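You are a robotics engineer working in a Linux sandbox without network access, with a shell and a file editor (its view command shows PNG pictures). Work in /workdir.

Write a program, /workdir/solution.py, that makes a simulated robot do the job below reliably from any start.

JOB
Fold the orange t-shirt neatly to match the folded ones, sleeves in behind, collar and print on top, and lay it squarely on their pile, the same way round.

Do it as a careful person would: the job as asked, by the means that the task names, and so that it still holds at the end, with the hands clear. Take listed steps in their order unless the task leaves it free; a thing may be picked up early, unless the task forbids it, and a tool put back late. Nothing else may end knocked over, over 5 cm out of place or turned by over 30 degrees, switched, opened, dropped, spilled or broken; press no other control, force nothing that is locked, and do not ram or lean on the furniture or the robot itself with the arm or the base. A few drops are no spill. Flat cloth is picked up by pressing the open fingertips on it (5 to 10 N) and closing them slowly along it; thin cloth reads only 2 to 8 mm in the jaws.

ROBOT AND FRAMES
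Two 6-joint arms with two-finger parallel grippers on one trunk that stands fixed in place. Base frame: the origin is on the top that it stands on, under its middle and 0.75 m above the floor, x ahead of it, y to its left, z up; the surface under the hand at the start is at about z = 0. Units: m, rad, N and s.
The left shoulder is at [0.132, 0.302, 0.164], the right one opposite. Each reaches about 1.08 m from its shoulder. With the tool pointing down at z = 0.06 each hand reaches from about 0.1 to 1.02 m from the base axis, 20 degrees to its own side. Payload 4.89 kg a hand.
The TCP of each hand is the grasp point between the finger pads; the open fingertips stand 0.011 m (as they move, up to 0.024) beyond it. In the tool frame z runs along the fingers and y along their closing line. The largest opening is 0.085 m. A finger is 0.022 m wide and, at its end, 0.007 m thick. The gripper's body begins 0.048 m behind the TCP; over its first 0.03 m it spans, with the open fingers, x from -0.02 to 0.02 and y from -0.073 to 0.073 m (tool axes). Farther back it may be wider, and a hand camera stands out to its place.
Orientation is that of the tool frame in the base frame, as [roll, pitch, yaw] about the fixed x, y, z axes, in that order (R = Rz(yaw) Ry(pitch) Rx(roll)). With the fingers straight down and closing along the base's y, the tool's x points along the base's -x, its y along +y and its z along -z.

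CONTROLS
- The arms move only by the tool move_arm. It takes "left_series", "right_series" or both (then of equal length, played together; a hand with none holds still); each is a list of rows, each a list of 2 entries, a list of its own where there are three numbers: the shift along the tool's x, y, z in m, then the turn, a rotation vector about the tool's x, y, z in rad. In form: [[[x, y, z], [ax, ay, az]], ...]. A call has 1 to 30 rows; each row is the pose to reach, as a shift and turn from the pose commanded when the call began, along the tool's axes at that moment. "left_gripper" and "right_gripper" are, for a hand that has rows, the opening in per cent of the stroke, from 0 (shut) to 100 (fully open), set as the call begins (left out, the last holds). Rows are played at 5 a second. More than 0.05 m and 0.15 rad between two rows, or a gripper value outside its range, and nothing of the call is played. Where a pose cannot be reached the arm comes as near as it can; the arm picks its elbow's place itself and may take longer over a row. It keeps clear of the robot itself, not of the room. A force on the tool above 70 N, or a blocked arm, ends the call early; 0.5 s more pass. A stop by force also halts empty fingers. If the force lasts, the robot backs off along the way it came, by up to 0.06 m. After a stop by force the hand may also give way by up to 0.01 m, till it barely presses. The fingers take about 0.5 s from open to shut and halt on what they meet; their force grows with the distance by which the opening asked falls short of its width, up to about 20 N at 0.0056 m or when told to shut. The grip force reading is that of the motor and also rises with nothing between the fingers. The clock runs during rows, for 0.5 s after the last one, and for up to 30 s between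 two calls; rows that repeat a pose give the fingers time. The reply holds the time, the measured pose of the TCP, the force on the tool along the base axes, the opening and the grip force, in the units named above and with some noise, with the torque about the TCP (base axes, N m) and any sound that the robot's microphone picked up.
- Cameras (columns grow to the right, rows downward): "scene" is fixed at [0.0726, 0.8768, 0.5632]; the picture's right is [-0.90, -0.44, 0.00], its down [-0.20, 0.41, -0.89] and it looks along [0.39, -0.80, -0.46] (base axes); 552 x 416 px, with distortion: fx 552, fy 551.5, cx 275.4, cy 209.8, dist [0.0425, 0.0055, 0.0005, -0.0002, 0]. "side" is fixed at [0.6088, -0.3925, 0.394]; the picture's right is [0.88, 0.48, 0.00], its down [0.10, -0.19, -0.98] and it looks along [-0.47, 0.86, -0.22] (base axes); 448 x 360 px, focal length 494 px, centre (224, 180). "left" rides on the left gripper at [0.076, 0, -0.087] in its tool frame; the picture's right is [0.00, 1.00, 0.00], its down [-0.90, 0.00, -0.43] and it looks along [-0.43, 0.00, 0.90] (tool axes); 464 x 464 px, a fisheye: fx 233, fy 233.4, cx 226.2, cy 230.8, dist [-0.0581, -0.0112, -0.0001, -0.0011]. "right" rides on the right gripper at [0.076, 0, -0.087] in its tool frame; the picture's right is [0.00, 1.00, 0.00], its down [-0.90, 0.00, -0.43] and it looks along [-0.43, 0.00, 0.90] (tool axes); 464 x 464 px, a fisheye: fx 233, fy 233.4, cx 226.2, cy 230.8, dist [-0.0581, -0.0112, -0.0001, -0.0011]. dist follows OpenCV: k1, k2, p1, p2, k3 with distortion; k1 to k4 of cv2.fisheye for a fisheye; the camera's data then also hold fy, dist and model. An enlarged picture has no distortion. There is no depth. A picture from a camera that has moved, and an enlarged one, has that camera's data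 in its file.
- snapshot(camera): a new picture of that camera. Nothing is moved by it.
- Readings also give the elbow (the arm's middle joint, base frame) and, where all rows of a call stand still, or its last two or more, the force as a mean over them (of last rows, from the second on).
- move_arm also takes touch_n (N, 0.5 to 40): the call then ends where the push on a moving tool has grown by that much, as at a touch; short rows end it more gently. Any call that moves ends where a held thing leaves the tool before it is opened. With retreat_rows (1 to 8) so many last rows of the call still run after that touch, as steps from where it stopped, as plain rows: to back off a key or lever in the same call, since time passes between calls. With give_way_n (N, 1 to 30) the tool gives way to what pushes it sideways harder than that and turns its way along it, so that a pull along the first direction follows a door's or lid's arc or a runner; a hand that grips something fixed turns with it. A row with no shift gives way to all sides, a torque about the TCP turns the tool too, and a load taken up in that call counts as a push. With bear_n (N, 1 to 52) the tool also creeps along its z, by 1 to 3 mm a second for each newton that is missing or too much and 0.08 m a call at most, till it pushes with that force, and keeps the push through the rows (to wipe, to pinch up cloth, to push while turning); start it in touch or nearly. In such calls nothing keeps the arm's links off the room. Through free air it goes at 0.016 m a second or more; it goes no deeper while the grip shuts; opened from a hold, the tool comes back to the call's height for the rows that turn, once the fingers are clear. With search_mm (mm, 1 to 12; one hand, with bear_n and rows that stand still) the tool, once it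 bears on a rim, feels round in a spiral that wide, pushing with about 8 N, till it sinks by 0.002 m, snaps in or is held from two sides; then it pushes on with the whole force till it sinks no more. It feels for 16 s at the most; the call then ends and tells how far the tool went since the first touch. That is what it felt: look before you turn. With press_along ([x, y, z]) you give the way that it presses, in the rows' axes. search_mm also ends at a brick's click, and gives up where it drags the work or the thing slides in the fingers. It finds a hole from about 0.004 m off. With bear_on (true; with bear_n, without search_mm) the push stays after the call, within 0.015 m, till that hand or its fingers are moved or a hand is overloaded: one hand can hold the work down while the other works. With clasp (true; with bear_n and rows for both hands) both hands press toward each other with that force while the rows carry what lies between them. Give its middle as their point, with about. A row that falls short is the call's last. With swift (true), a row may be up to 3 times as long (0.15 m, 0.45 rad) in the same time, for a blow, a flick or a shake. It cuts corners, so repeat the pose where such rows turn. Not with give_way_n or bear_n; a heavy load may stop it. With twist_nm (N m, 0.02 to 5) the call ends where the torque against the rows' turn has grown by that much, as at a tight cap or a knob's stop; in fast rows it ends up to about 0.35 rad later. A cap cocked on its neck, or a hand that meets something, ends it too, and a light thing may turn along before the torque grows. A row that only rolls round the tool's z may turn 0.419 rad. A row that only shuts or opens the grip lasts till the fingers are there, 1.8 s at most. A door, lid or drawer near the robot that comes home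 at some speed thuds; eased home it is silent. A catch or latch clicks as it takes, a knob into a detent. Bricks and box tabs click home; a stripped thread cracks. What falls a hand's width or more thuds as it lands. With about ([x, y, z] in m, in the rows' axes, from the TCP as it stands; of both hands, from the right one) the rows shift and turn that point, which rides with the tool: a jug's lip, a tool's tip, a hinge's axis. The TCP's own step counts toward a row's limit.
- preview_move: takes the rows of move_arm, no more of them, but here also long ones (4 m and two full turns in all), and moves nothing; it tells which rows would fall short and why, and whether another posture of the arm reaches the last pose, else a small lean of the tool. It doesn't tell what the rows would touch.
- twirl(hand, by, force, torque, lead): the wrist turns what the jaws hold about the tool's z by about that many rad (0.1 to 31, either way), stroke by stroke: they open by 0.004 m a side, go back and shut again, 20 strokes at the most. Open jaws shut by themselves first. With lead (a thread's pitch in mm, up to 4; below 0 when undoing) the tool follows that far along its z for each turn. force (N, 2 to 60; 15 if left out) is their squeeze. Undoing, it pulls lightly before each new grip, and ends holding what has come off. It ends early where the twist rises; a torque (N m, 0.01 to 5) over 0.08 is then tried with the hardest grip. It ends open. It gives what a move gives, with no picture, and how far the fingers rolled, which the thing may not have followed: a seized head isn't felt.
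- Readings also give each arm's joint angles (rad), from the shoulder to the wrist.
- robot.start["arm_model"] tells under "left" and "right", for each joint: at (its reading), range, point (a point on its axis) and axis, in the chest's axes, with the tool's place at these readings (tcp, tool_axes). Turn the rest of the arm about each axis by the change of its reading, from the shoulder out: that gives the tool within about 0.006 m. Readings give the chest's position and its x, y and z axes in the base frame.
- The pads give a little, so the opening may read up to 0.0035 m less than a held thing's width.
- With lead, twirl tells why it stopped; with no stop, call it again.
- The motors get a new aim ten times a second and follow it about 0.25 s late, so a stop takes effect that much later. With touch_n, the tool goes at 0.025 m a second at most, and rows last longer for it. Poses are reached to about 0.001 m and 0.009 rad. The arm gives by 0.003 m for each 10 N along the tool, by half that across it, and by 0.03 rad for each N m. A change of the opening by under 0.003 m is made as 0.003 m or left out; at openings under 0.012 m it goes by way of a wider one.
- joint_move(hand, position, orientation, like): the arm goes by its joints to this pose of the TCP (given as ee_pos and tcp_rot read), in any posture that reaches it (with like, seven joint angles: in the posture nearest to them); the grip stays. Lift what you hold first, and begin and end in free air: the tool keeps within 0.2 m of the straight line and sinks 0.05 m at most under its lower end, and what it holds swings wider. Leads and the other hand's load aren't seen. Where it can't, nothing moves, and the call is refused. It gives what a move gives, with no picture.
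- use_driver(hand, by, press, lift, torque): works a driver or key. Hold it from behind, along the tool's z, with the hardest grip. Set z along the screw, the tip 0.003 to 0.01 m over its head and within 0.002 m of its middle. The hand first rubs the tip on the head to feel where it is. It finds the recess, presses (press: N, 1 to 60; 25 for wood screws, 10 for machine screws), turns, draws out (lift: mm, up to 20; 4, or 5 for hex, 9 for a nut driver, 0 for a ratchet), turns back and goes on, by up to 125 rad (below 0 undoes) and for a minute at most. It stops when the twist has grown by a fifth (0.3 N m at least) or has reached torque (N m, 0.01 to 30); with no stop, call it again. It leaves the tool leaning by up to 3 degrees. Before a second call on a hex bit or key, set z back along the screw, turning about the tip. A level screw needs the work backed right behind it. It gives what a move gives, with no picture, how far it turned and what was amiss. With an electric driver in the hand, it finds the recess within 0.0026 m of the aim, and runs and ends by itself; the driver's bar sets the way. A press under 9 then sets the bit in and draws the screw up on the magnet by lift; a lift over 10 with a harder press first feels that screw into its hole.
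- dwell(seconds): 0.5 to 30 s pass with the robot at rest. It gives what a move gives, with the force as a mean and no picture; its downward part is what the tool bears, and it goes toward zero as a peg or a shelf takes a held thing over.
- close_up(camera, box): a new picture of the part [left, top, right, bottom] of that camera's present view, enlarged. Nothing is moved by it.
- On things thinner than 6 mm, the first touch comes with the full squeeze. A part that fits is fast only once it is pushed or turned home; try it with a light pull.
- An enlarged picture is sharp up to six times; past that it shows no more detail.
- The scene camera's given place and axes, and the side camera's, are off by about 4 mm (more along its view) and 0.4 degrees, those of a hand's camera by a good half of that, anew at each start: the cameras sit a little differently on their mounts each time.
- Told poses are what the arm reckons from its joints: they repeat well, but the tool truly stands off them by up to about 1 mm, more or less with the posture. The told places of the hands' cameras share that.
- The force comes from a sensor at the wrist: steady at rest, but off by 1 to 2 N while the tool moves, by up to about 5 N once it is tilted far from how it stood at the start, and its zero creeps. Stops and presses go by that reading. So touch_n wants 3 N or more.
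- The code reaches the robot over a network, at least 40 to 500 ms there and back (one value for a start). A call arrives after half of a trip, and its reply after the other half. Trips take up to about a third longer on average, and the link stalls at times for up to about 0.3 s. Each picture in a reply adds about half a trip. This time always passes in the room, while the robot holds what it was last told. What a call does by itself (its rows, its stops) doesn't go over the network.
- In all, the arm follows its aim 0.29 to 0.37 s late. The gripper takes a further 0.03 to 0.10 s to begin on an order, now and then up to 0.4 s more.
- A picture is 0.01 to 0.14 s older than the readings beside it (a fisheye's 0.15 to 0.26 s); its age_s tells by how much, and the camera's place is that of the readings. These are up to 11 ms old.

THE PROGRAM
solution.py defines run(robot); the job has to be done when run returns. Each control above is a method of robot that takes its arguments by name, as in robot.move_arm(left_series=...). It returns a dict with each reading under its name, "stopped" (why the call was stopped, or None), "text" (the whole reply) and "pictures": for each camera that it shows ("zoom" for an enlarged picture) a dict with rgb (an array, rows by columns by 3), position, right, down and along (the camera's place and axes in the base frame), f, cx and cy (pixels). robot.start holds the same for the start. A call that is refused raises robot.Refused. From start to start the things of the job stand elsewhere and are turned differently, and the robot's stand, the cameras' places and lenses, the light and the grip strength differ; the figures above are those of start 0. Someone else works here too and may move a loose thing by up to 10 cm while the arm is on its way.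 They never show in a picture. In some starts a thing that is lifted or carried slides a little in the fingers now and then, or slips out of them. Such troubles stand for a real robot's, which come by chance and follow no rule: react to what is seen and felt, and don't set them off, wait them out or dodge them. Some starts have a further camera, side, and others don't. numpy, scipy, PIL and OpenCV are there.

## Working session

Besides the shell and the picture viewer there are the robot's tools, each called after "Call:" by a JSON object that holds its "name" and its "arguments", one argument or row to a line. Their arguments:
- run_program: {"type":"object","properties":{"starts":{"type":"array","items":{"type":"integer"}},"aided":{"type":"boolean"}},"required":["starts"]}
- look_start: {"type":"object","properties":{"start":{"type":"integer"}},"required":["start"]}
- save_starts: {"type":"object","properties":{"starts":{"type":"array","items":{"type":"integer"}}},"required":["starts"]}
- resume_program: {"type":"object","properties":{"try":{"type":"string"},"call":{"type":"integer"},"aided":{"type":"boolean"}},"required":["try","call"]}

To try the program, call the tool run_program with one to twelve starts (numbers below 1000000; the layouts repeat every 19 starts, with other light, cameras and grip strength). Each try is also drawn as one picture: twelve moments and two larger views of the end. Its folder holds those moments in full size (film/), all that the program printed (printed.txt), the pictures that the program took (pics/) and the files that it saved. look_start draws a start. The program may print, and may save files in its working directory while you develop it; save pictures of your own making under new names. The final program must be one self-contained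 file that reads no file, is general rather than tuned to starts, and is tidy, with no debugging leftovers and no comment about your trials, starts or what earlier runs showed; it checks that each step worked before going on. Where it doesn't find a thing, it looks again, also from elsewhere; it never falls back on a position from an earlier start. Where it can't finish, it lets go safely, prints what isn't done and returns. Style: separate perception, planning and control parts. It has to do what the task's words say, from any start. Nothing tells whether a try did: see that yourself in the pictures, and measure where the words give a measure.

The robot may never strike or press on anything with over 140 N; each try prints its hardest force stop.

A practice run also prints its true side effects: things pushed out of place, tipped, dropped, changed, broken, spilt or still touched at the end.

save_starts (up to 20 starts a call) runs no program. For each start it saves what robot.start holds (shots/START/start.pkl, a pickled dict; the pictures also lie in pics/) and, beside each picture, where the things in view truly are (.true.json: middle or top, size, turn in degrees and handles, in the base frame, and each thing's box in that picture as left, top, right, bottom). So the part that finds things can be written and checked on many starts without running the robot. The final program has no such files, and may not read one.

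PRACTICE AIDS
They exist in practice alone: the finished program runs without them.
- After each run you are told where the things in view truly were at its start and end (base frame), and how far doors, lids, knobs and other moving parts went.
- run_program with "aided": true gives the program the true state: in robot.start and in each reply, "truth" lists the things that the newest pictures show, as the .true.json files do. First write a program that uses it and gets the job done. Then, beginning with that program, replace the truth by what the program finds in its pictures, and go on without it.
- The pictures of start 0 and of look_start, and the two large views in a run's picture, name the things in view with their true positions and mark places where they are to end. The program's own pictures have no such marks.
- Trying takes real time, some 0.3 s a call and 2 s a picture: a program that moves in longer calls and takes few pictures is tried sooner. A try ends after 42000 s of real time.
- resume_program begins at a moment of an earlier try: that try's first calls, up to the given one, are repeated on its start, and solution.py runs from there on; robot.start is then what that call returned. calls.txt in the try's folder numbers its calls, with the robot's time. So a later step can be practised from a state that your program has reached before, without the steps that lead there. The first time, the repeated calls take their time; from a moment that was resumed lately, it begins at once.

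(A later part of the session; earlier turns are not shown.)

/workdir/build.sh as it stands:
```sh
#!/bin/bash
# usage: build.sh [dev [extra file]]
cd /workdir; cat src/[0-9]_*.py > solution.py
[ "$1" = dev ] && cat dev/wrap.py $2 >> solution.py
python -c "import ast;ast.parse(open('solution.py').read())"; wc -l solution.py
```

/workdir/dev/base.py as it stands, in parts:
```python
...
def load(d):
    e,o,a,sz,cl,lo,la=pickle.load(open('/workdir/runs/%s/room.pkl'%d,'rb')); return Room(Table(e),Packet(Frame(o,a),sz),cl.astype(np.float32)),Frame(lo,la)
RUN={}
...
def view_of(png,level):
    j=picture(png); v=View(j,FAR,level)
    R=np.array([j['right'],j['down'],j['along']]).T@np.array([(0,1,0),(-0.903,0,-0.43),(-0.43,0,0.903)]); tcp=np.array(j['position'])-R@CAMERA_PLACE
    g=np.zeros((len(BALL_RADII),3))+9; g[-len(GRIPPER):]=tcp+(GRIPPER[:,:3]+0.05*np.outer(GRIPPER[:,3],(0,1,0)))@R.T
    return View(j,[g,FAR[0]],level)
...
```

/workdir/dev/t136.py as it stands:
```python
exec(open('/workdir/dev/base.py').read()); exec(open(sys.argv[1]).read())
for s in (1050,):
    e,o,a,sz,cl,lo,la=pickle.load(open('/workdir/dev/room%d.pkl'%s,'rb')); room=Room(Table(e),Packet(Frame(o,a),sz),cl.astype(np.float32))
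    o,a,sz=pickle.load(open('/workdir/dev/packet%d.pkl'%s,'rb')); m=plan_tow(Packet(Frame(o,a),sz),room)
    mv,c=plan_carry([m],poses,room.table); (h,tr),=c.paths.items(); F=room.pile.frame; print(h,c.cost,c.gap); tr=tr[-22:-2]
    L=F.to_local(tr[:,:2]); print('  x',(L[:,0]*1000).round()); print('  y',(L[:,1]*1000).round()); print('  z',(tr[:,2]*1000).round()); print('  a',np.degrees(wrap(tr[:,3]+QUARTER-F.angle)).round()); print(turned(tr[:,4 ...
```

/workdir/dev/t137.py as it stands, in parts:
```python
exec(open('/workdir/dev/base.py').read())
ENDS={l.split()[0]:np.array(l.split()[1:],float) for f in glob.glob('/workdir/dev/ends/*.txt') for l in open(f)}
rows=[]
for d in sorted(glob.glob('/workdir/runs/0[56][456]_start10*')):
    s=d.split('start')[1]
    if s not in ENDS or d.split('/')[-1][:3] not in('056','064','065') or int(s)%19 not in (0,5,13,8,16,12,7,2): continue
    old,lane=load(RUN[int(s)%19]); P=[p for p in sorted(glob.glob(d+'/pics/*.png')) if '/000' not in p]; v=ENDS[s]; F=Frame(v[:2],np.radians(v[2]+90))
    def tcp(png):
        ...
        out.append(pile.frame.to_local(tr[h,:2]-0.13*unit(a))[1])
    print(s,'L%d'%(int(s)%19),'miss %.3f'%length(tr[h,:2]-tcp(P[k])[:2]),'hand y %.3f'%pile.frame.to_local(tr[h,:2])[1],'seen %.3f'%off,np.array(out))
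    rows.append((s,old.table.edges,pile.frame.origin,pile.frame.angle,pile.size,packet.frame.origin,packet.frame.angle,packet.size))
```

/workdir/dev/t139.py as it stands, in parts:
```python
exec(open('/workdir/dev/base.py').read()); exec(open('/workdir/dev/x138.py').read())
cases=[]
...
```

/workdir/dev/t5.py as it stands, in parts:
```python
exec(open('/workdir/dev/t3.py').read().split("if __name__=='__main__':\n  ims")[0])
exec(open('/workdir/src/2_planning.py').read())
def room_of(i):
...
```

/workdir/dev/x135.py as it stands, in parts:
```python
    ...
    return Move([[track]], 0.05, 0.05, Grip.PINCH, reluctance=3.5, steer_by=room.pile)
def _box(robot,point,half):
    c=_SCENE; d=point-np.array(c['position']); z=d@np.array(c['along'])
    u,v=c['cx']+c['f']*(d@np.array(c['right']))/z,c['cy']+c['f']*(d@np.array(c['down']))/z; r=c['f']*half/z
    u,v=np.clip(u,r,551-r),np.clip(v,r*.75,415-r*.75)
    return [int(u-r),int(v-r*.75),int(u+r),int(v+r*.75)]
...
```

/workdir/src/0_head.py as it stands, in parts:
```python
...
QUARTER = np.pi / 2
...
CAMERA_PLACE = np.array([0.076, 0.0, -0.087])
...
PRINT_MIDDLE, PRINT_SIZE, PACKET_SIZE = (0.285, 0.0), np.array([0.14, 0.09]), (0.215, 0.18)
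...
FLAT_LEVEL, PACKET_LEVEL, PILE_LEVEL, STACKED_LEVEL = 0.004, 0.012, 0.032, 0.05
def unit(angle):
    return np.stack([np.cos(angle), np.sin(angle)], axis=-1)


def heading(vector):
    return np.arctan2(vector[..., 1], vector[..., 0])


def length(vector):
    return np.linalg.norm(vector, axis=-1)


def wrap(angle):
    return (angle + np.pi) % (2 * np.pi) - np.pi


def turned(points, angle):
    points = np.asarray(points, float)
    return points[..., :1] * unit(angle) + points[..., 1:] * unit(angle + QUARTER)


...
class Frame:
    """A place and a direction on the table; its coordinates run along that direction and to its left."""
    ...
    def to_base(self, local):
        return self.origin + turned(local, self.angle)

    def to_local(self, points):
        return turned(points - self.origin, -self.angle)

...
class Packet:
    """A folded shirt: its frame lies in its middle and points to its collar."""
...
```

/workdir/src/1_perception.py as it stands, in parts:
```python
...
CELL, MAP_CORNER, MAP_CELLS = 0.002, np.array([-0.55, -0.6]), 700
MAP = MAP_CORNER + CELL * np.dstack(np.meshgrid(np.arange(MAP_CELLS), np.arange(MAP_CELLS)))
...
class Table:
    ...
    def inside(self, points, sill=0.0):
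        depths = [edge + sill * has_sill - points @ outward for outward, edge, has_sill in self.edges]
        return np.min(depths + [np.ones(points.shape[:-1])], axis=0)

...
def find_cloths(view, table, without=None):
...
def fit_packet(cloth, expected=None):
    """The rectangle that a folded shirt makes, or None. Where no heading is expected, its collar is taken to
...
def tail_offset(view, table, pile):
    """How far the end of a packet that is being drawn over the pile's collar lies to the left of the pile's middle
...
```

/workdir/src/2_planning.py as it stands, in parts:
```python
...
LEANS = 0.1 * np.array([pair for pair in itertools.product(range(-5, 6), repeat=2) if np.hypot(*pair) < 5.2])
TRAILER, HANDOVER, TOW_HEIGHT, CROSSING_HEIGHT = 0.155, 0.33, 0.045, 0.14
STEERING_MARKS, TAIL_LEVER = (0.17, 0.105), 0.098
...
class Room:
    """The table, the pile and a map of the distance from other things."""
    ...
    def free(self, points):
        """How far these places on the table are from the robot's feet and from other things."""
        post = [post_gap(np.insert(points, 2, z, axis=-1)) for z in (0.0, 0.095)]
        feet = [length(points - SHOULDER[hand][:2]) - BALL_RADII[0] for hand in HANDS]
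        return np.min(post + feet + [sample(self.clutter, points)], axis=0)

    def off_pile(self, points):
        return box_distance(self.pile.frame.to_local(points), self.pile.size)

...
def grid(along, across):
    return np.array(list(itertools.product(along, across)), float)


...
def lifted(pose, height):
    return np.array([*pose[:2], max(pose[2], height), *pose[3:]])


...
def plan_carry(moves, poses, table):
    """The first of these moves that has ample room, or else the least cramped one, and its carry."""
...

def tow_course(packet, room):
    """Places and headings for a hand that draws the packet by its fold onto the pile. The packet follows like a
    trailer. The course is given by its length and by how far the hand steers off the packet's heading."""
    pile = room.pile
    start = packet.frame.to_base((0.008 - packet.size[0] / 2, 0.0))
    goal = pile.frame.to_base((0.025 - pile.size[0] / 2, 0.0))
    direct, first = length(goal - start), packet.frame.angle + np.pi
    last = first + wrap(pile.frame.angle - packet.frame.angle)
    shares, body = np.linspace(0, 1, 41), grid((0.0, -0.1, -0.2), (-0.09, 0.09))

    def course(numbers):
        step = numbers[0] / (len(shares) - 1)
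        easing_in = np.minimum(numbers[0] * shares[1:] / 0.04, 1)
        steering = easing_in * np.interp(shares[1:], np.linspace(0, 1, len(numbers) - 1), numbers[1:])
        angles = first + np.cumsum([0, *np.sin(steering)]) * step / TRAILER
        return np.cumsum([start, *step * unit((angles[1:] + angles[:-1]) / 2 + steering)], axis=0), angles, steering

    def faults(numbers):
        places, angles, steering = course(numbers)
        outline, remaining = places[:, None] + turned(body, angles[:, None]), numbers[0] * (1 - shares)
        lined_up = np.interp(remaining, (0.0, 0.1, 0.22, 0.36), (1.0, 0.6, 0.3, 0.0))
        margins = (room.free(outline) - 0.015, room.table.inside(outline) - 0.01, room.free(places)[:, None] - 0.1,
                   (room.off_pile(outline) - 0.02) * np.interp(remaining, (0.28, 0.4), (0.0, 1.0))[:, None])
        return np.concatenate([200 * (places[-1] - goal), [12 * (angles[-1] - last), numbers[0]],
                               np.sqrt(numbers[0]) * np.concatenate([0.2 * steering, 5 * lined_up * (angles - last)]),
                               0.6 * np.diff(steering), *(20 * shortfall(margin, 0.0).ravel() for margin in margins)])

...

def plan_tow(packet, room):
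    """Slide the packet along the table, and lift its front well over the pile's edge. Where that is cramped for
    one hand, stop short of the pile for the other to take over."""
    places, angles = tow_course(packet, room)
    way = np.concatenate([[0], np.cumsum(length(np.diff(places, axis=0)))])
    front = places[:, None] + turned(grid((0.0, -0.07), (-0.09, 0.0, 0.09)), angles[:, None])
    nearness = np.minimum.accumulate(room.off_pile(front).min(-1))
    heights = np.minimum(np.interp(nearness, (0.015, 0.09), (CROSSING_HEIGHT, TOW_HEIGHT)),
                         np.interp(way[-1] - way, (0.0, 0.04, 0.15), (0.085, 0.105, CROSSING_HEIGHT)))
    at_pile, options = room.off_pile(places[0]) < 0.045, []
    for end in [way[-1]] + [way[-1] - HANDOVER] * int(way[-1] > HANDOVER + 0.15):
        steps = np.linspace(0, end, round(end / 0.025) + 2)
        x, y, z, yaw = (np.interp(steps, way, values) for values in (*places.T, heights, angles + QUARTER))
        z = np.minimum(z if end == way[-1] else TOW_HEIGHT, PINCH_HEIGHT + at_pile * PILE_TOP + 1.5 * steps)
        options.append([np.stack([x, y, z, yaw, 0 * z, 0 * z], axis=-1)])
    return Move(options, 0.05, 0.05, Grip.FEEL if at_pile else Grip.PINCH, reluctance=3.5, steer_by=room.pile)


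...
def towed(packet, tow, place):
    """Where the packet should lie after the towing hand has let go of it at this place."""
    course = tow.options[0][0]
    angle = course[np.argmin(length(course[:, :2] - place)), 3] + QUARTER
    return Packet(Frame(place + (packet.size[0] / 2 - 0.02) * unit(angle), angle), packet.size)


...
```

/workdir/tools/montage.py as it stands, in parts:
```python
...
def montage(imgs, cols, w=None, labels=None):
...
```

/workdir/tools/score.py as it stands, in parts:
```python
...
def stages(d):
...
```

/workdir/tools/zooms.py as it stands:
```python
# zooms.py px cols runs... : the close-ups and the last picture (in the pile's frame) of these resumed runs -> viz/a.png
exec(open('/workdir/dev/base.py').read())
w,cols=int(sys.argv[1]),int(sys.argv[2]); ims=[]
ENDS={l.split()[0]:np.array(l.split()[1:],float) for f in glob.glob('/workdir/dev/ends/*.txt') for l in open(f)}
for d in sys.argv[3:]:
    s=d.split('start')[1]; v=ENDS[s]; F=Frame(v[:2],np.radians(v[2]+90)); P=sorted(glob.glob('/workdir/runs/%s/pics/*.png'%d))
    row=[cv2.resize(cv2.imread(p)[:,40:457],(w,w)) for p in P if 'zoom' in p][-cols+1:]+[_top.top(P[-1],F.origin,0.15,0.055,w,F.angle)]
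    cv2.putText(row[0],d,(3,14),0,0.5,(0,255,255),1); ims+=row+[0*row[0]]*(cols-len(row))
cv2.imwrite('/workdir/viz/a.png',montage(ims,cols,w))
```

```bash
cd /workdir; export OMP_NUM_THREADS=1 OPENBLAS_NUM_THREADS=1; cp -r src src_065; python - <<'E'
p='/workdir/src/2_planning.py'; s=open(p).read()
def sub(a,b):
    global s
    assert s.count(a)==1,a
    s=s.replace(a,b)
sub("TRAILER, HANDOVER, TOW_HEIGHT, CROSSING_HEIGHT = 0.155, 0.33, 0.045, 0.14","TRAILER, LIFTED_TRAILER, HANDOVER, TOW_HEIGHT, CROSSING_HEIGHT = 0.155, 0.11, 0.33, 0.045, 0.14")
sub('''The packet follows like a
    trailer. The course is given by its length and by how far the hand steers off the packet's heading."""''','''The packet follows like a
    trailer, a shorter one once its front is lifted. The course is given by its length and by how far the hand steers
    off the packet's heading. Over the pile it steers little, as that rolls the inner corner under."""''')
sub("        angles = first + np.cumsum([0, *np.sin(steering)]) * step / TRAILER\n","""        trailer = np.interp(numbers[0] * (1 - shares[1:]), (0.24, 0.35), (LIFTED_TRAILER, TRAILER))
        angles = first + np.cumsum([0, *np.sin(steering) * step / trailer])
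""")
sub("""        margins = (room.free(outline) - 0.015,""","""        straight = np.interp(remaining[1:], (0.2, 0.26), (1.3, 0.2))
        margins = (room.free(outline) - 0.015,""")
sub("""                               np.sqrt(numbers[0]) * np.concatenate([0.2 * steering, 5 * lined_up * (angles - last)]),
""","""                               np.sqrt(numbers[0]) * np.append(straight * steering, 5 * lined_up * (angles - last)),
""")
open(p,'w').write(s)
t=open('/workdir/dev/x135.py').read(); open('/workdir/dev/x140.py','w').write(t[t.index('def _box'):])
E
python dev/t136.py dev/x140.py; ./build.sh dev dev/x140.py
```

```text
left 0.11167553930988358 0.036776671617455785
  x [358. 342. 322. 300. 277. 253. 229. 205. 183. 161. 138. 114.  90.  66.  42.  18.  -7. -31. -55. -77.]
  y [  6. -12. -26. -36. -42. -43. -41. -36. -28. -18. -10.  -5.  -4.  -3.  -3.  -2.  -2.  -1.  -0.   0.]
  z [ 45.  45.  45.  45.  49.  71.  93. 110. 124. 134. 140. 140. 140. 137. 131. 123. 115. 108.  97.  85.]
  a [100.  93.  86.  79.  71.  62.  54.  44.  34.  25.  17.  11.   8.   7.   5.   4.   3.   2.   1.   1.]
[[ 0.   0.   0.   0.   0.   0.   0.   0.   0.   0.  -0.  -0.  -0.  -0.  -0.  -0.  -0.  -0.  -0.   0. ]
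 [ 0.   0.   0.   0.   0.   0.   0.   0.   0.   0.   0.   0.   0.   0.   0.   0.   0.   0.   0.   0.1]]
1797 solution.py
```

Call:
{"name": "resume_program", "arguments": {
  "try": "065_start1050",
  "call": 73,
  "aided": true
}}

```text
start 1050: the program ran to its end; ended at 200 s after 18 calls; force stops 0; side effects: none; picture: runs/068_start1050/film.png
truly, at the start (base frame, m): orange t-shirt middle [0.396, 0.334, 0.034], its own corners (two of the hem, then the upper outer ends) [[0.467, 0.37, 0.001], [0.406, 0.331, 0.001], [0.308, 0.4, 0.001], [0.469, 0.3, 0.001]], the middle of its top edge [0.316, 0.312, 0.01], 18% lying open; window handle middle [0.779, 0.006, 0.377], turned to 0.0 degrees (shut 0.0, open 90.0)
truly, at the end (base frame, m): orange t-shirt middle [0.104, -0.198, 0.055], its own corners (two of the hem, then the upper outer ends) [[0.192, -0.203, 0.05], [0.17, -0.262, 0.052], [0.106, -0.235, 0.05], [0.121, -0.212, 0.054]], the middle of its top edge [0.199, -0.254, 0.043], 27% lying open; folded orange t-shirt middle [0.107, -0.197, 0.031], turned -115.0 degrees; folded orange t-shirt middle [0.113, -0.194, 0.01], turned -116.0 degrees
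truly, parts that move: window handle turns from 0 (shut) to 90 (open) degrees: 0 at the start, 0 to 0 on the way, 0 at the end; synthesizer tune knob turns from 0 (shut) to 270 (open) degrees: 135 at the start, 135 to 135 on the way, 135 at the end; synthesizer speed knob turns from 0 (shut) to 270 (open) degrees: 135 at the start, 135 to 135 on the way, 135 at the end
585 s real, t=200
```

```bash
cd /workdir; D=$(ls runs | tail -1); grep -v PILE runs/$D/log.txt | cut -c1-160; python tools/zooms.py 380 5 $D
```

```text
Wed Dec 30 02:29:28 2026
STEP plan_tow after #0 t=0
CARRY cost 0.1 gap 0.037 cpu 0.7 l [0.395, 0.087] yaw -35 lean [0.0, 0.0]
  #1 t=178.0 (8s) n=4 left_gripper=58.8 l [0.395, 0.087, 0.116] o=0.0496 F=[-0.1, 1.2, -0.6] r [-0.075, -0.304, 0.42] o=0.0503 F=[-0.2, -0.7, 0.3] 
  #2 t=179.3 (22s) n=3 left_gripper=58.8 l [0.396, 0.087, 0.025] o=0.0500 F=[-2.9, 1.9, 6.1] 
  #3 t=180.9 (62s) n=1 left_gripper=0.0 l [0.397, 0.086, 0.028] o=0.0052 F=[-0.2, 3.0, 8.4] 
  #4 t=187.7 (211s) n=30 l [0.261, -0.295, 0.124] o=0.0044 F=[-0.6, 0.4, -0.7] 
  #5 t=188.8 (32s) n=2 l [0.246, -0.276, 0.135] o=0.0044 F=[-0.6, 0.7, -1.2] 
WATCH [0.161, -0.018] 0.134 25 [0.0, 0.0]
  #7 t=190.4 (42s) n=4 l [0.186, -0.236, 0.14] o=0.0044 F=[0.2, 0.3, -0.6] 
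WATCH [0.09, -0.004] 0.14 8 [0.0, 0.0]
TAIL -0.001 true hem [0.198, 0.031] [0.203, -0.026] neck [0.235, -0.012]
STEER 0.000 turn 0 aside 0.000
  #10 t=192.3 (59s) n=4 l [0.12, -0.205, 0.123] o=0.0044 F=[0.8, -0.3, -0.8] 
WATCH [0.018, -0.002] 0.123 4 [0.0, 0.0]
TAIL -0.005 true hem [0.152, 0.03] [0.161, -0.027] neck [0.175, -0.014]
STEER 0.003 turn 1 aside 0.001
  #13 t=194.2 (66s) n=4 l [0.034, -0.167, 0.085] o=0.0044 F=[-0.1, -0.7, -0.2] 
WATCH [-0.077, 0.0] 0.085 2 [0.09, -0.04]
  #15 t=195.6 (36s) n=1 left_gripper=58.8 l [0.034, -0.167, 0.085] o=0.0500 F=[-0.4, -0.3, 0.0] 
  #16 t=196.9 (16s) n=3 l [0.017, -0.158, 0.185] o=0.0500 F=[-0.3, -0.1, -1.3] 
  view right [0.03, -0.17, 0.32, 2.7, -0.0, -0.01] cpu 0.1
  #17 t=199.8 (8s) n=10 left_gripper=58.8 l [0.103, 0.093, 0.42] o=0.0500 F=[-1.0, 0.2, -0.9] r [0.031, -0.168, 0.323] o=0.0503 F=[-0.2, -0.4, 0.4] 
FOUND v01 #18 c=[0.109, -0.201] area=0.039 span=0.269 unseen=0.00 white=1338
TRUTH c [0.104, -0.198, 0.055] own [[0.192, -0.203, 0.05], [0.17, -0.262, 0.052], [0.106, -0.235, 0.05], [0.121, -0.212, 0.054]] neck [0.199, -0.254, 0.043] ope
CALLS 18
```

View /workdir/viz/a.png

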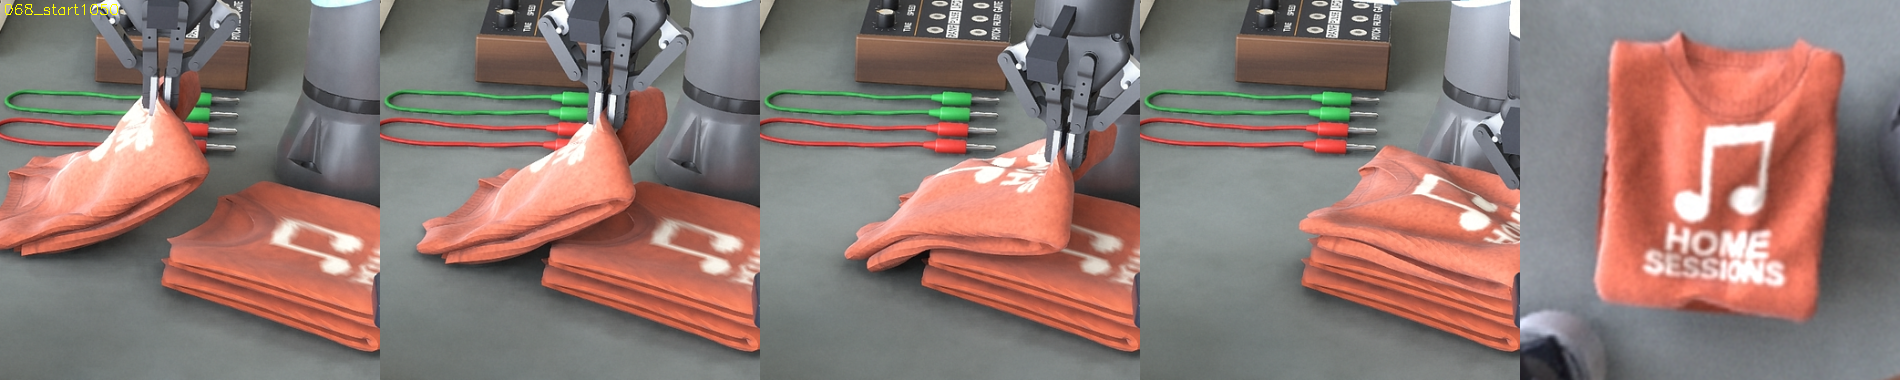

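```bash
cd /workdir; export OMP_NUM_THREADS=1 OPENBLAS_NUM_THREADS=1; cat > dev/t141.py <<'E'
exec(open('/workdir/dev/base.py').read())
new=tow_course; t=open('/workdir/src_065/2_planning.py').read(); exec(t[t.index('def tow_course'):t.index('def plan_tow')]); old=tow_course
rng=np.random.default_rng(int(sys.argv[1])); ims=[]
for i in range(19):
    room,lane=load(RUN[i]); F=room.pile.frame
    pk=Packet(Frame(lane.to_base((0.105,0)+int(sys.argv[1]!='0')*rng.normal(size=2)*0.015),lane.angle+np.pi+int(sys.argv[1]!='0')*rng.normal()*0.06),np.array(PACKET_SIZE)); line='L%-2d'%i
    im=np.full((MAP_CELLS,MAP_CELLS,3),255,np.uint8); im[room.table.inside(MAP)<0]=180; im[room.free(MAP)<0]=(255,0,0); im[room.off_pile(MAP)<0]=(0,128,255)
    px=lambda p:tuple(int(round(v)) for v in (np.asarray(p)-MAP_CORNER)/CELL)
    for name,tow_course in (('old',old),('new',new)):
        p=pk; stages=[]
        for _ in range(3):
            m=plan_tow(p,room); mv,c=plan_carry([m],poses,room.table); (h,tr),=c.paths.items(); stages.append('%s%.1f/%.3f'%(h[0],c.cost,c.gap))
            cv2.polylines(im,[np.array([px(q) for q in tr[1:-2,:2]])],False,(0,0,255) if name=='old' else (0,150,0),2)
            if room.off_pile(tr[-3,:2])<0: break
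            p=towed(p,m,tr[-3,:2])
        tr=m.options[0][0]; L=F.to_local(tr[:,:2]); over=np.cumsum(length(np.diff(L[::-1],axis=0)))[::-1]<0.23
        body=tr[:,None,:2]+turned(grid((0,-0.1,-0.2),(-0.09,0.09)),tr[:,None,3]-QUARTER)
        line+=' | %s %-22s side %+.3f..%+.3f a(.17) %3.0f a(end) %3.0f free %.3f in %.3f'%(name,' '.join(stages),L[:-1][over,1].min(),L[:-1][over,1].max(),np.degrees(wrap(tr[-8,3]+QUARTER-F.angle)),np.degrees(wrap(tr[-1,3]+QUARTER-F.angle)),room.free(body).min(),room.table.inside(body).min())
    print(line); cv2.putText(im:=im.transpose(1,0,2)[::-1,::-1].copy(),'L%d'%i,(10,40),0,1.3,(0,0,0),2); ims.append(im)
cv2.imwrite('/workdir/viz/a.png',montage(ims,5,360))
E
python dev/t141.py 1 > viz/o1.txt & sleep 1; python dev/t141.py 0; wait; cat viz/o1.txt
```

```text
L0  | old l0.1/0.030             side -0.055..+0.003 a(.17)  17 a(end)   2 free 0.006 in 0.097 | new l0.0/0.037             side -0.009..-0.000 a(.17)   9 a(end)   1 free 0.014 in 0.092
L1  | old r3.3/0.023             side -0.006..-0.000 a(.17)   0 a(end)   0 free 0.014 in 0.048 | new r3.1/0.026             side -0.002..+0.000 a(.17)   1 a(end)   0 free 0.014 in 0.048
L2  | old r2.9/0.024             side -0.032..+0.000 a(.17)   2 a(end)  -4 free -0.009 in 0.045 | new r2.9/0.024             side -0.026..+0.000 a(.17)  -1 a(end)  -4 free -0.009 in 0.045
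L3  | old l3.9/0.026 r2.1/0.022  side -0.025..+0.003 a(.17)  -4 a(end)  -1 free 0.009 in 0.141 | new l3.8/0.029 r2.2/0.022  side -0.008..+0.000 a(.17)   1 a(end)  -0 free 0.012 in 0.142
L4  | old l4.2/0.027 r2.1/0.021  side -0.018..+0.008 a(.17)  -4 a(end)  -0 free 0.012 in 0.131 | new l3.9/0.027 r2.2/0.021  side -0.015..+0.000 a(.17)  -1 a(end)  -0 free 0.021 in 0.130
L5  | old l0.2/0.028             side -0.058..+0.005 a(.17)  16 a(end)   2 free 0.010 in 0.096 | new l0.1/0.037             side -0.009..-0.000 a(.17)   9 a(end)   1 free 0.015 in 0.096
L6  | old l3.8/0.032 r1.6/0.028  side -0.020..+0.003 a(.17)  -2 a(end)  -0 free 0.012 in 0.071 | new l3.7/0.031 r1.6/0.023  side -0.002..-0.000 a(.17)   2 a(end)  -0 free 0.012 in 0.070
L7  | old r0.7/0.026             side -0.037..+0.004 a(.17)  -7 a(end)  -4 free -0.008 in 0.036 | new r1.1/0.024             side -0.023..+0.002 a(.17) -10 a(end)  -3 free -0.007 in 0.036
L8  | old l3.7/0.028 r1.1/0.026  side -0.064..+0.017 a(.17)  -3 a(end)  -1 free 0.009 in 0.154 | new l3.9/0.026 r3.0/0.022  side -0.006..-0.001 a(.17)  12 a(end)   1 free -0.004 in 0.131
L9  | old r3.5/0.023             side -0.018..-0.001 a(.17)   2 a(end)  -2 free 0.000 in 0.046 | new r3.2/0.021             side -0.011..-0.000 a(.17)   1 a(end)  -2 free 0.000 in 0.046
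L10 | old l3.7/0.025 r1.8/0.018  side -0.011..-0.000 a(.17)   2 a(end)   0 free 0.011 in 0.119 | new r4.4/0.018             side -0.004..-0.000 a(.17)   3 a(end)   0 free 0.010 in 0.037
L11 | old l3.7/0.034 r1.0/0.029  side -0.008..+0.011 a(.17)  -4 a(end)   0 free 0.018 in 0.097 | new l3.7/0.025 r1.1/0.021  side -0.001..-0.000 a(.17)   4 a(end)   1 free 0.011 in 0.096
L12 | old l0.0/0.036             side -0.005..+0.003 a(.17)  -2 a(end)  -0 free 0.019 in 0.053 | new l0.0/0.036             side -0.001..+0.000 a(.17)  -1 a(end)  -0 free 0.019 in 0.033
L13 | old l0.0/0.039             side -0.052..+0.003 a(.17)  14 a(end)   2 free 0.009 in 0.099 | new l0.0/0.039             side -0.006..-0.000 a(.17)   6 a(end)   1 free 0.023 in 0.046
L14 | old l3.6/0.033 r1.2/0.024  side -0.015..-0.000 a(.17)   1 a(end)  -1 free 0.005 in 0.079 | new r4.3/0.022             side -0.009..-0.000 a(.17)   2 a(end)  -1 free 0.003 in 0.048
L15 | old l3.9/0.033 r2.2/0.020  side -0.050..+0.009 a(.17)  -1 a(end)  -1 free 0.009 in 0.165 | new l3.8/0.031 r3.3/0.020  side -0.017..-0.001 a(.17)   7 a(end)   0 free -0.001 in 0.128
L16 | old l0.0/0.058             side -0.006..+0.003 a(.17)  -1 a(end)   0 free 0.057 in 0.094 | new l0.0/0.058             side -0.000..-0.000 a(.17)   0 a(end)   0 free 0.057 in 0.089
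L17 | old r3.2/0.025             side -0.008..+0.000 a(.17)   0 a(end)  -0 free 0.011 in 0.026 | new r2.9/0.021             side -0.003..+0.000 a(.17)   0 a(end)  -0 free 0.011 in 0.026
L18 | old r4.4/0.021             side -0.018..-0.001 a(.17)   3 a(end)  -1 free 0.001 in 0.047 | new r4.0/0.023             side -0.010..-0.000 a(.17)   3 a(end)  -1 free 0.000 in 0.047
L0  | old l0.0/0.033             side -0.055..-0.000 a(.17)  20 a(end)   2 free 0.007 in 0.091 | new l0.0/0.037             side -0.017..-0.000 a(.17)  12 a(end)   1 free 0.020 in 0.091
L1  | old r3.3/0.022             side -0.006..-0.000 a(.17)   0 a(end)   0 free 0.014 in 0.028 | new r3.2/0.024             side -0.001..+0.000 a(.17)   1 a(end)   0 free 0.014 in 0.028
L2  | old r2.8/0.024             side -0.033..+0.000 a(.17)   2 a(end)  -4 free -0.009 in 0.035 | new r2.8/0.024             side -0.026..+0.000 a(.17)  -1 a(end)  -4 free -0.009 in 0.035
L3  | old l3.9/0.026 r2.1/0.023  side -0.015..+0.002 a(.17)  -5 a(end)  -1 free 0.004 in 0.141 | new l3.8/0.030 r2.2/0.022  side -0.008..+0.000 a(.17)   0 a(end)  -0 free 0.013 in 0.142
L4  | old l4.1/0.028 r2.1/0.021  side -0.015..+0.008 a(.17)  -3 a(end)   0 free 0.012 in 0.131 | new l3.9/0.028 r2.2/0.021  side -0.012..+0.000 a(.17)  -1 a(end)  -0 free 0.020 in 0.131
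L5  | old l0.4/0.026             side -0.064..+0.007 a(.17)  16 a(end)   2 free 0.007 in 0.100 | new l0.1/0.037             side -0.012..-0.000 a(.17)   9 a(end)   1 free 0.018 in 0.100
L6  | old l3.8/0.032 r1.6/0.028  side -0.021..+0.003 a(.17)  -1 a(end)  -0 free 0.012 in 0.071 | new l3.7/0.030 r1.6/0.023  side -0.002..-0.000 a(.17)   2 a(end)  -0 free 0.012 in 0.070
L7  | old r0.8/0.027             side -0.035..+0.004 a(.17)  -7 a(end)  -4 free -0.008 in 0.025 | new r1.0/0.024             side -0.022..+0.002 a(.17) -10 a(end)  -3 free -0.007 in 0.025
L8  | old l3.7/0.030 r1.3/0.020  side -0.056..+0.020 a(.17)  -6 a(end)  -0 free -0.003 in 0.154 | new l3.8/0.030 r3.1/0.019  side -0.005..-0.001 a(.17)  12 a(end)   1 free -0.005 in 0.133
L9  | old r3.5/0.024             side -0.018..-0.001 a(.17)   2 a(end)  -2 free 0.000 in 0.039 | new r3.2/0.020             side -0.011..-0.000 a(.17)   1 a(end)  -2 free 0.000 in 0.039
L10 | old l3.7/0.025 r1.9/0.017  side -0.013..-0.000 a(.17)   2 a(end)   0 free 0.011 in 0.119 | new r4.4/0.019             side -0.004..-0.000 a(.17)   4 a(end)   0 free 0.010 in 0.059
L11 | old l3.6/0.034 r1.0/0.029  side -0.007..+0.011 a(.17)  -4 a(end)   0 free 0.017 in 0.097 | new l3.6/0.032 r1.2/0.020  side -0.001..-0.000 a(.17)   4 a(end)   1 free 0.011 in 0.096
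L12 | old l0.0/0.036             side -0.006..+0.004 a(.17)  -2 a(end)  -0 free 0.019 in 0.050 | new l0.0/0.036             side -0.001..+0.000 a(.17)  -1 a(end)  -0 free 0.019 in 0.040
L13 | old l0.1/0.032             side -0.075..+0.006 a(.17)  19 a(end)   2 free 0.011 in 0.114 | new l0.0/0.039             side -0.007..-0.000 a(.17)   7 a(end)   1 free 0.024 in 0.064
L14 | old l3.6/0.033 r1.2/0.024  side -0.016..-0.000 a(.17)   1 a(end)  -1 free 0.005 in 0.079 | new r4.3/0.022             side -0.009..-0.000 a(.17)   2 a(end)  -1 free 0.003 in 0.046
L15 | old l4.0/0.031 r2.2/0.022  side -0.053..+0.007 a(.17)   2 a(end)  -1 free 0.008 in 0.169 | new l3.8/0.031 r3.3/0.020  side -0.017..-0.001 a(.17)   7 a(end)   0 free -0.001 in 0.128
L16 | old l0.0/0.058             side -0.006..+0.003 a(.17)  -1 a(end)   0 free 0.057 in 0.090 | new l0.0/0.058             side -0.000..+0.000 a(.17)   0 a(end)   0 free 0.057 in 0.087
L17 | old r3.2/0.024             side -0.007..+0.000 a(.17)   0 a(end)  -0 free 0.011 in 0.011 | new r3.0/0.021             side -0.002..+0.000 a(.17)   0 a(end)  -0 free 0.011 in 0.011
L18 | old r4.3/0.021             side -0.020..-0.001 a(.17)   3 a(end)  -1 free 0.000 in 0.055 | new r4.0/0.021             side -0.010..-0.000 a(.17)   3 a(end)  -1 free 0.000 in 0.055
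```

View /workdir/viz/a.png

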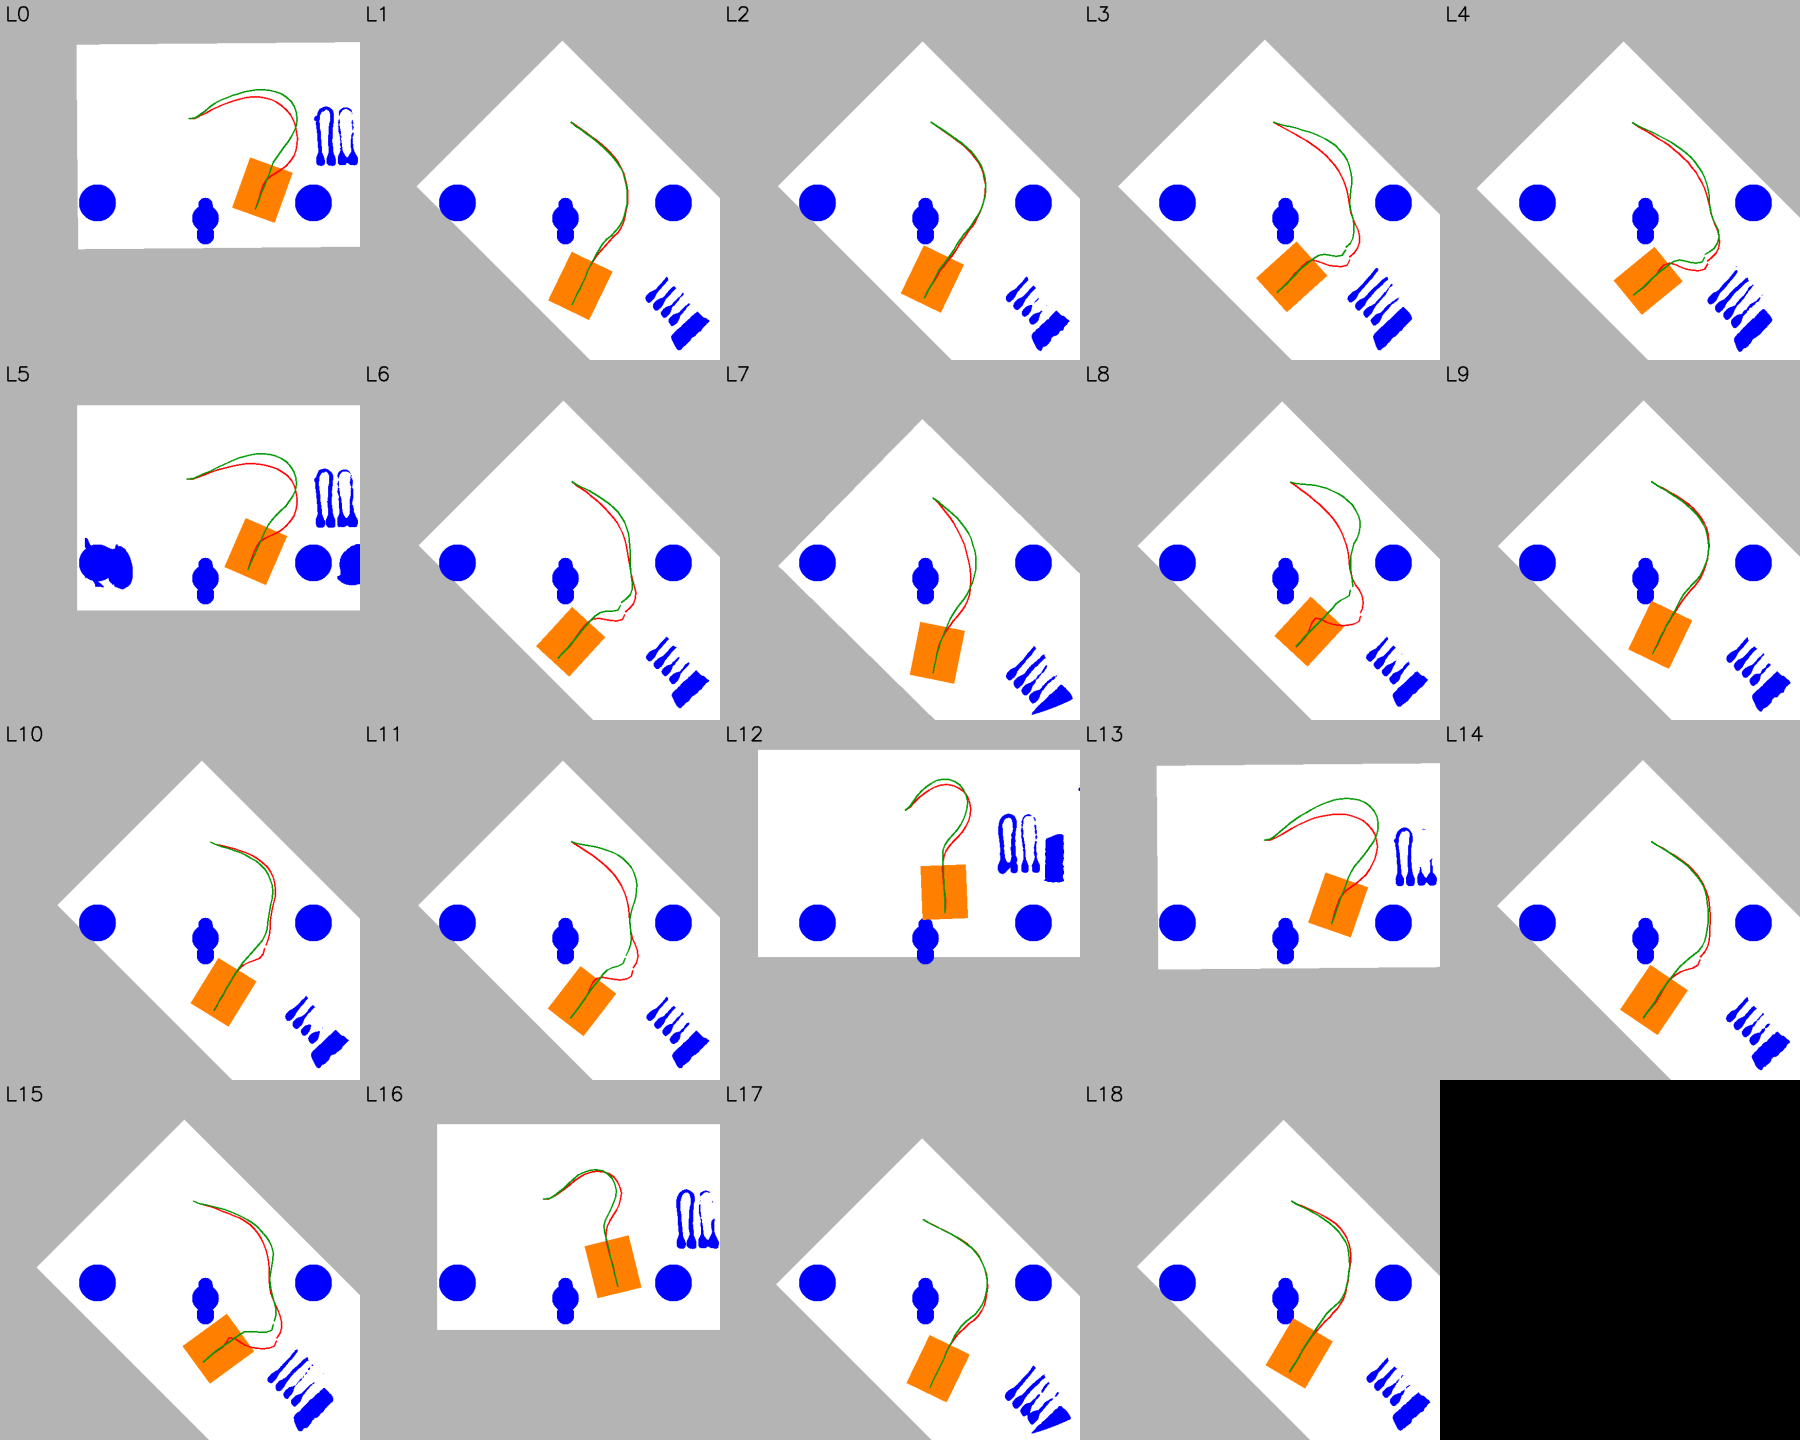

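```bash
cd /workdir; export OMP_NUM_THREADS=1 OPENBLAS_NUM_THREADS=1; cat > dev/t142.py <<'E'
exec(open('/workdir/dev/base.py').read())
new=tow_course; t=open('/workdir/src_065/2_planning.py').read(); exec(t[t.index('def tow_course'):t.index('def plan_tow')])
ENDS={l.split()[0]:np.array(l.split()[1:],float) for f in glob.glob('/workdir/dev/ends/*.txt') for l in open(f)}
for d in sorted(glob.glob('/workdir/runs/0[56][456]_start10*')):
    s=d.split('start')[1]
    if s not in ENDS or d.split('/')[-1][:3] not in('056','064','065') or int(s)%19 not in (3,4,6,8,10,11,14,15,1,9,17,18): continue
    old,lane=load(RUN[int(s)%19]); P=[p for p in sorted(glob.glob(d+'/pics/*.png')) if '/000' not in p]; v=ENDS[s]; F=Frame(v[:2],np.radians(v[2]+90))
    def tcp(png):
        j=json.load(open(png[:-4]+'.json')); R=np.array([j['right'],j['down'],j['along']]).T@np.array([(0,1,0),(-0.903,0,-0.43),(-0.43,0,0.903)]); return np.array(j['position'])-R@CAMERA_PLACE
    k=[i for i,p in enumerate(P) if tcp(p)[2]<0.17 and abs(F.to_local(tcp(p)[:2])).max()<0.12][0]
    pile=packet=None; pinch=tcp(P[k-1])[:2]
    for p in P[k-2:k-8:-1]:
        if tcp(p)[2]<0.2: continue
        if pile is None:
            cs=[c for c in find_cloths(view_of(p,PILE_LEVEL),old.table) if length(c.centre-F.origin)<0.03 and length(tcp(p)[:2]-F.origin)<0.2]
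            pile=fit_packet(cs[0],F.angle) if cs else None
    if pile is None: pile=old.pile
    for p in P[k-2:k-5:-1]:
        if tcp(p)[2]<0.2 or packet is not None: continue
        cs=[c for c in find_cloths(view_of(p,PACKET_LEVEL),old.table,pile) if length(c.centre-pinch)<0.15]
        packet=fit_packet(cs[0],heading(cs[0].centre-pinch)) if cs else None
    if packet is None: print(s,'skip'); continue
    room=Room(old.table,pile,old.clutter); tr=plan_tow(packet,room).options[0][0]
    off=tail_offset(view_of(P[k],PACKET_LEVEL),old.table,pile); h=np.argmin(length(tr[:,:2]-tcp(P[k])[:2])); out=[]
    for Ll in (0.155,0.13,0.11,0.09):
        a=tr[0,3]-QUARTER
        for p,q in zip(tr[:h],tr[1:h+1]):
            for _ in range(5): a+=np.sin(heading(q[:2]-p[:2])-a)*length(q[:2]-p[:2])/5/np.interp(p[2],(0.06,0.14),(0.155,Ll))
        out.append(pile.frame.to_local(tr[h,:2]-0.13*unit(a))[1])
    print(s,'L%-2d'%(int(s)%19),'n',len(tr),'miss %.3f'%length(tr[h,:2]-tcp(P[k])[:2]),'hand y %.3f'%pile.frame.to_local(tr[h,:2])[1],'seen %.3f'%off,np.array(out),'second %.3f'%tail_offset(view_of(P[k+1],PACKET_LEVEL),old.table,pile))
E
python dev/t142.py
```

```text
1024 L17 n 37 miss 0.000 hand y -0.001 seen -0.019 [-0.001 -0.003 -0.004 -0.005] second -0.005
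1025 L18 n 37 miss 0.001 hand y -0.009 seen -0.015 [-0.002 -0.005 -0.008 -0.012] second -0.007
1027 L1  n 38 miss 0.002 hand y -0.001 seen -0.000 [-0.001 -0.002 -0.003 -0.004] second 0.005
1029 L3  n 16 miss 0.002 hand y 0.004 seen -0.018 [-0.012 -0.021 -0.029 -0.037] second -0.001
1030 L4  n 16 miss 0.002 hand y 0.006 seen -0.011 [-0.007 -0.016 -0.024 -0.033] second 0.005
1032 L6  n 15 miss 0.001 hand y -0.000 seen -0.020 [-0.008 -0.012 -0.014 -0.017] second -0.001
1034 L8  n 16 miss 0.006 hand y -0.011 seen -0.029 [-0.012 -0.026 -0.04  -0.058] second 0.010
1035 L9  n 36 miss 0.001 hand y -0.010 seen -0.022 [-0.005 -0.007 -0.008 -0.01 ] second -0.009
1036 L10 n 15 miss 0.001 hand y 0.001 seen 0.016 [ 0.003 -0.002 -0.007 -0.012] second 0.011
1037 L11 n 16 miss 0.000 hand y 0.009 seen 0.026 [ 0.002 -0.007 -0.014 -0.023] second 0.027
1040 L14 n 15 miss 0.000 hand y -0.007 seen -0.011 [-0.006 -0.009 -0.011 -0.014] second -0.005
1041 L15 n 16 miss 0.005 hand y 0.001 seen -0.023 [-0.007 -0.024 -0.041 -0.06 ] second 0.005
1043 L17 n 36 miss 0.000 hand y -0.003 seen -0.008 [-0.003 -0.004 -0.005 -0.006] second -0.005
1044 L18 n 37 miss 0.000 hand y -0.009 seen -0.022 [-0.002 -0.005 -0.007 -0.01 ] second -0.010
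1046 L1  n 38 miss 0.000 hand y -0.001 seen -0.015 [-0.    -0.001 -0.002 -0.003] second -0.001
1049 L4  n 16 miss 0.002 hand y 0.007 seen -0.023 [-0.008 -0.012 -0.016 -0.019] second -0.008
1051 L6  n 16 miss 0.002 hand y 0.001 seen -0.001 [-0.01  -0.012 -0.014 -0.016] second 0.014
1053 L8  n 15 miss 0.011 hand y -0.032 seen -0.044 [-0.016 -0.028 -0.04  -0.056] second -0.003
1054 L9  n 37 miss 0.000 hand y -0.011 seen -0.014 [-0.006 -0.008 -0.009 -0.011] second -0.007
1055 L10 n 15 miss 0.001 hand y -0.001 seen 0.021 [ 0.002 -0.002 -0.005 -0.009] second 0.014
1056 L11 n 16 miss 0.003 hand y 0.010 seen -0.004 [-0.004 -0.012 -0.018 -0.025] second 0.008
1059 L14 n 15 miss 0.001 hand y -0.007 seen -0.000 [-0.009 -0.011 -0.013 -0.015] second 0.006
```

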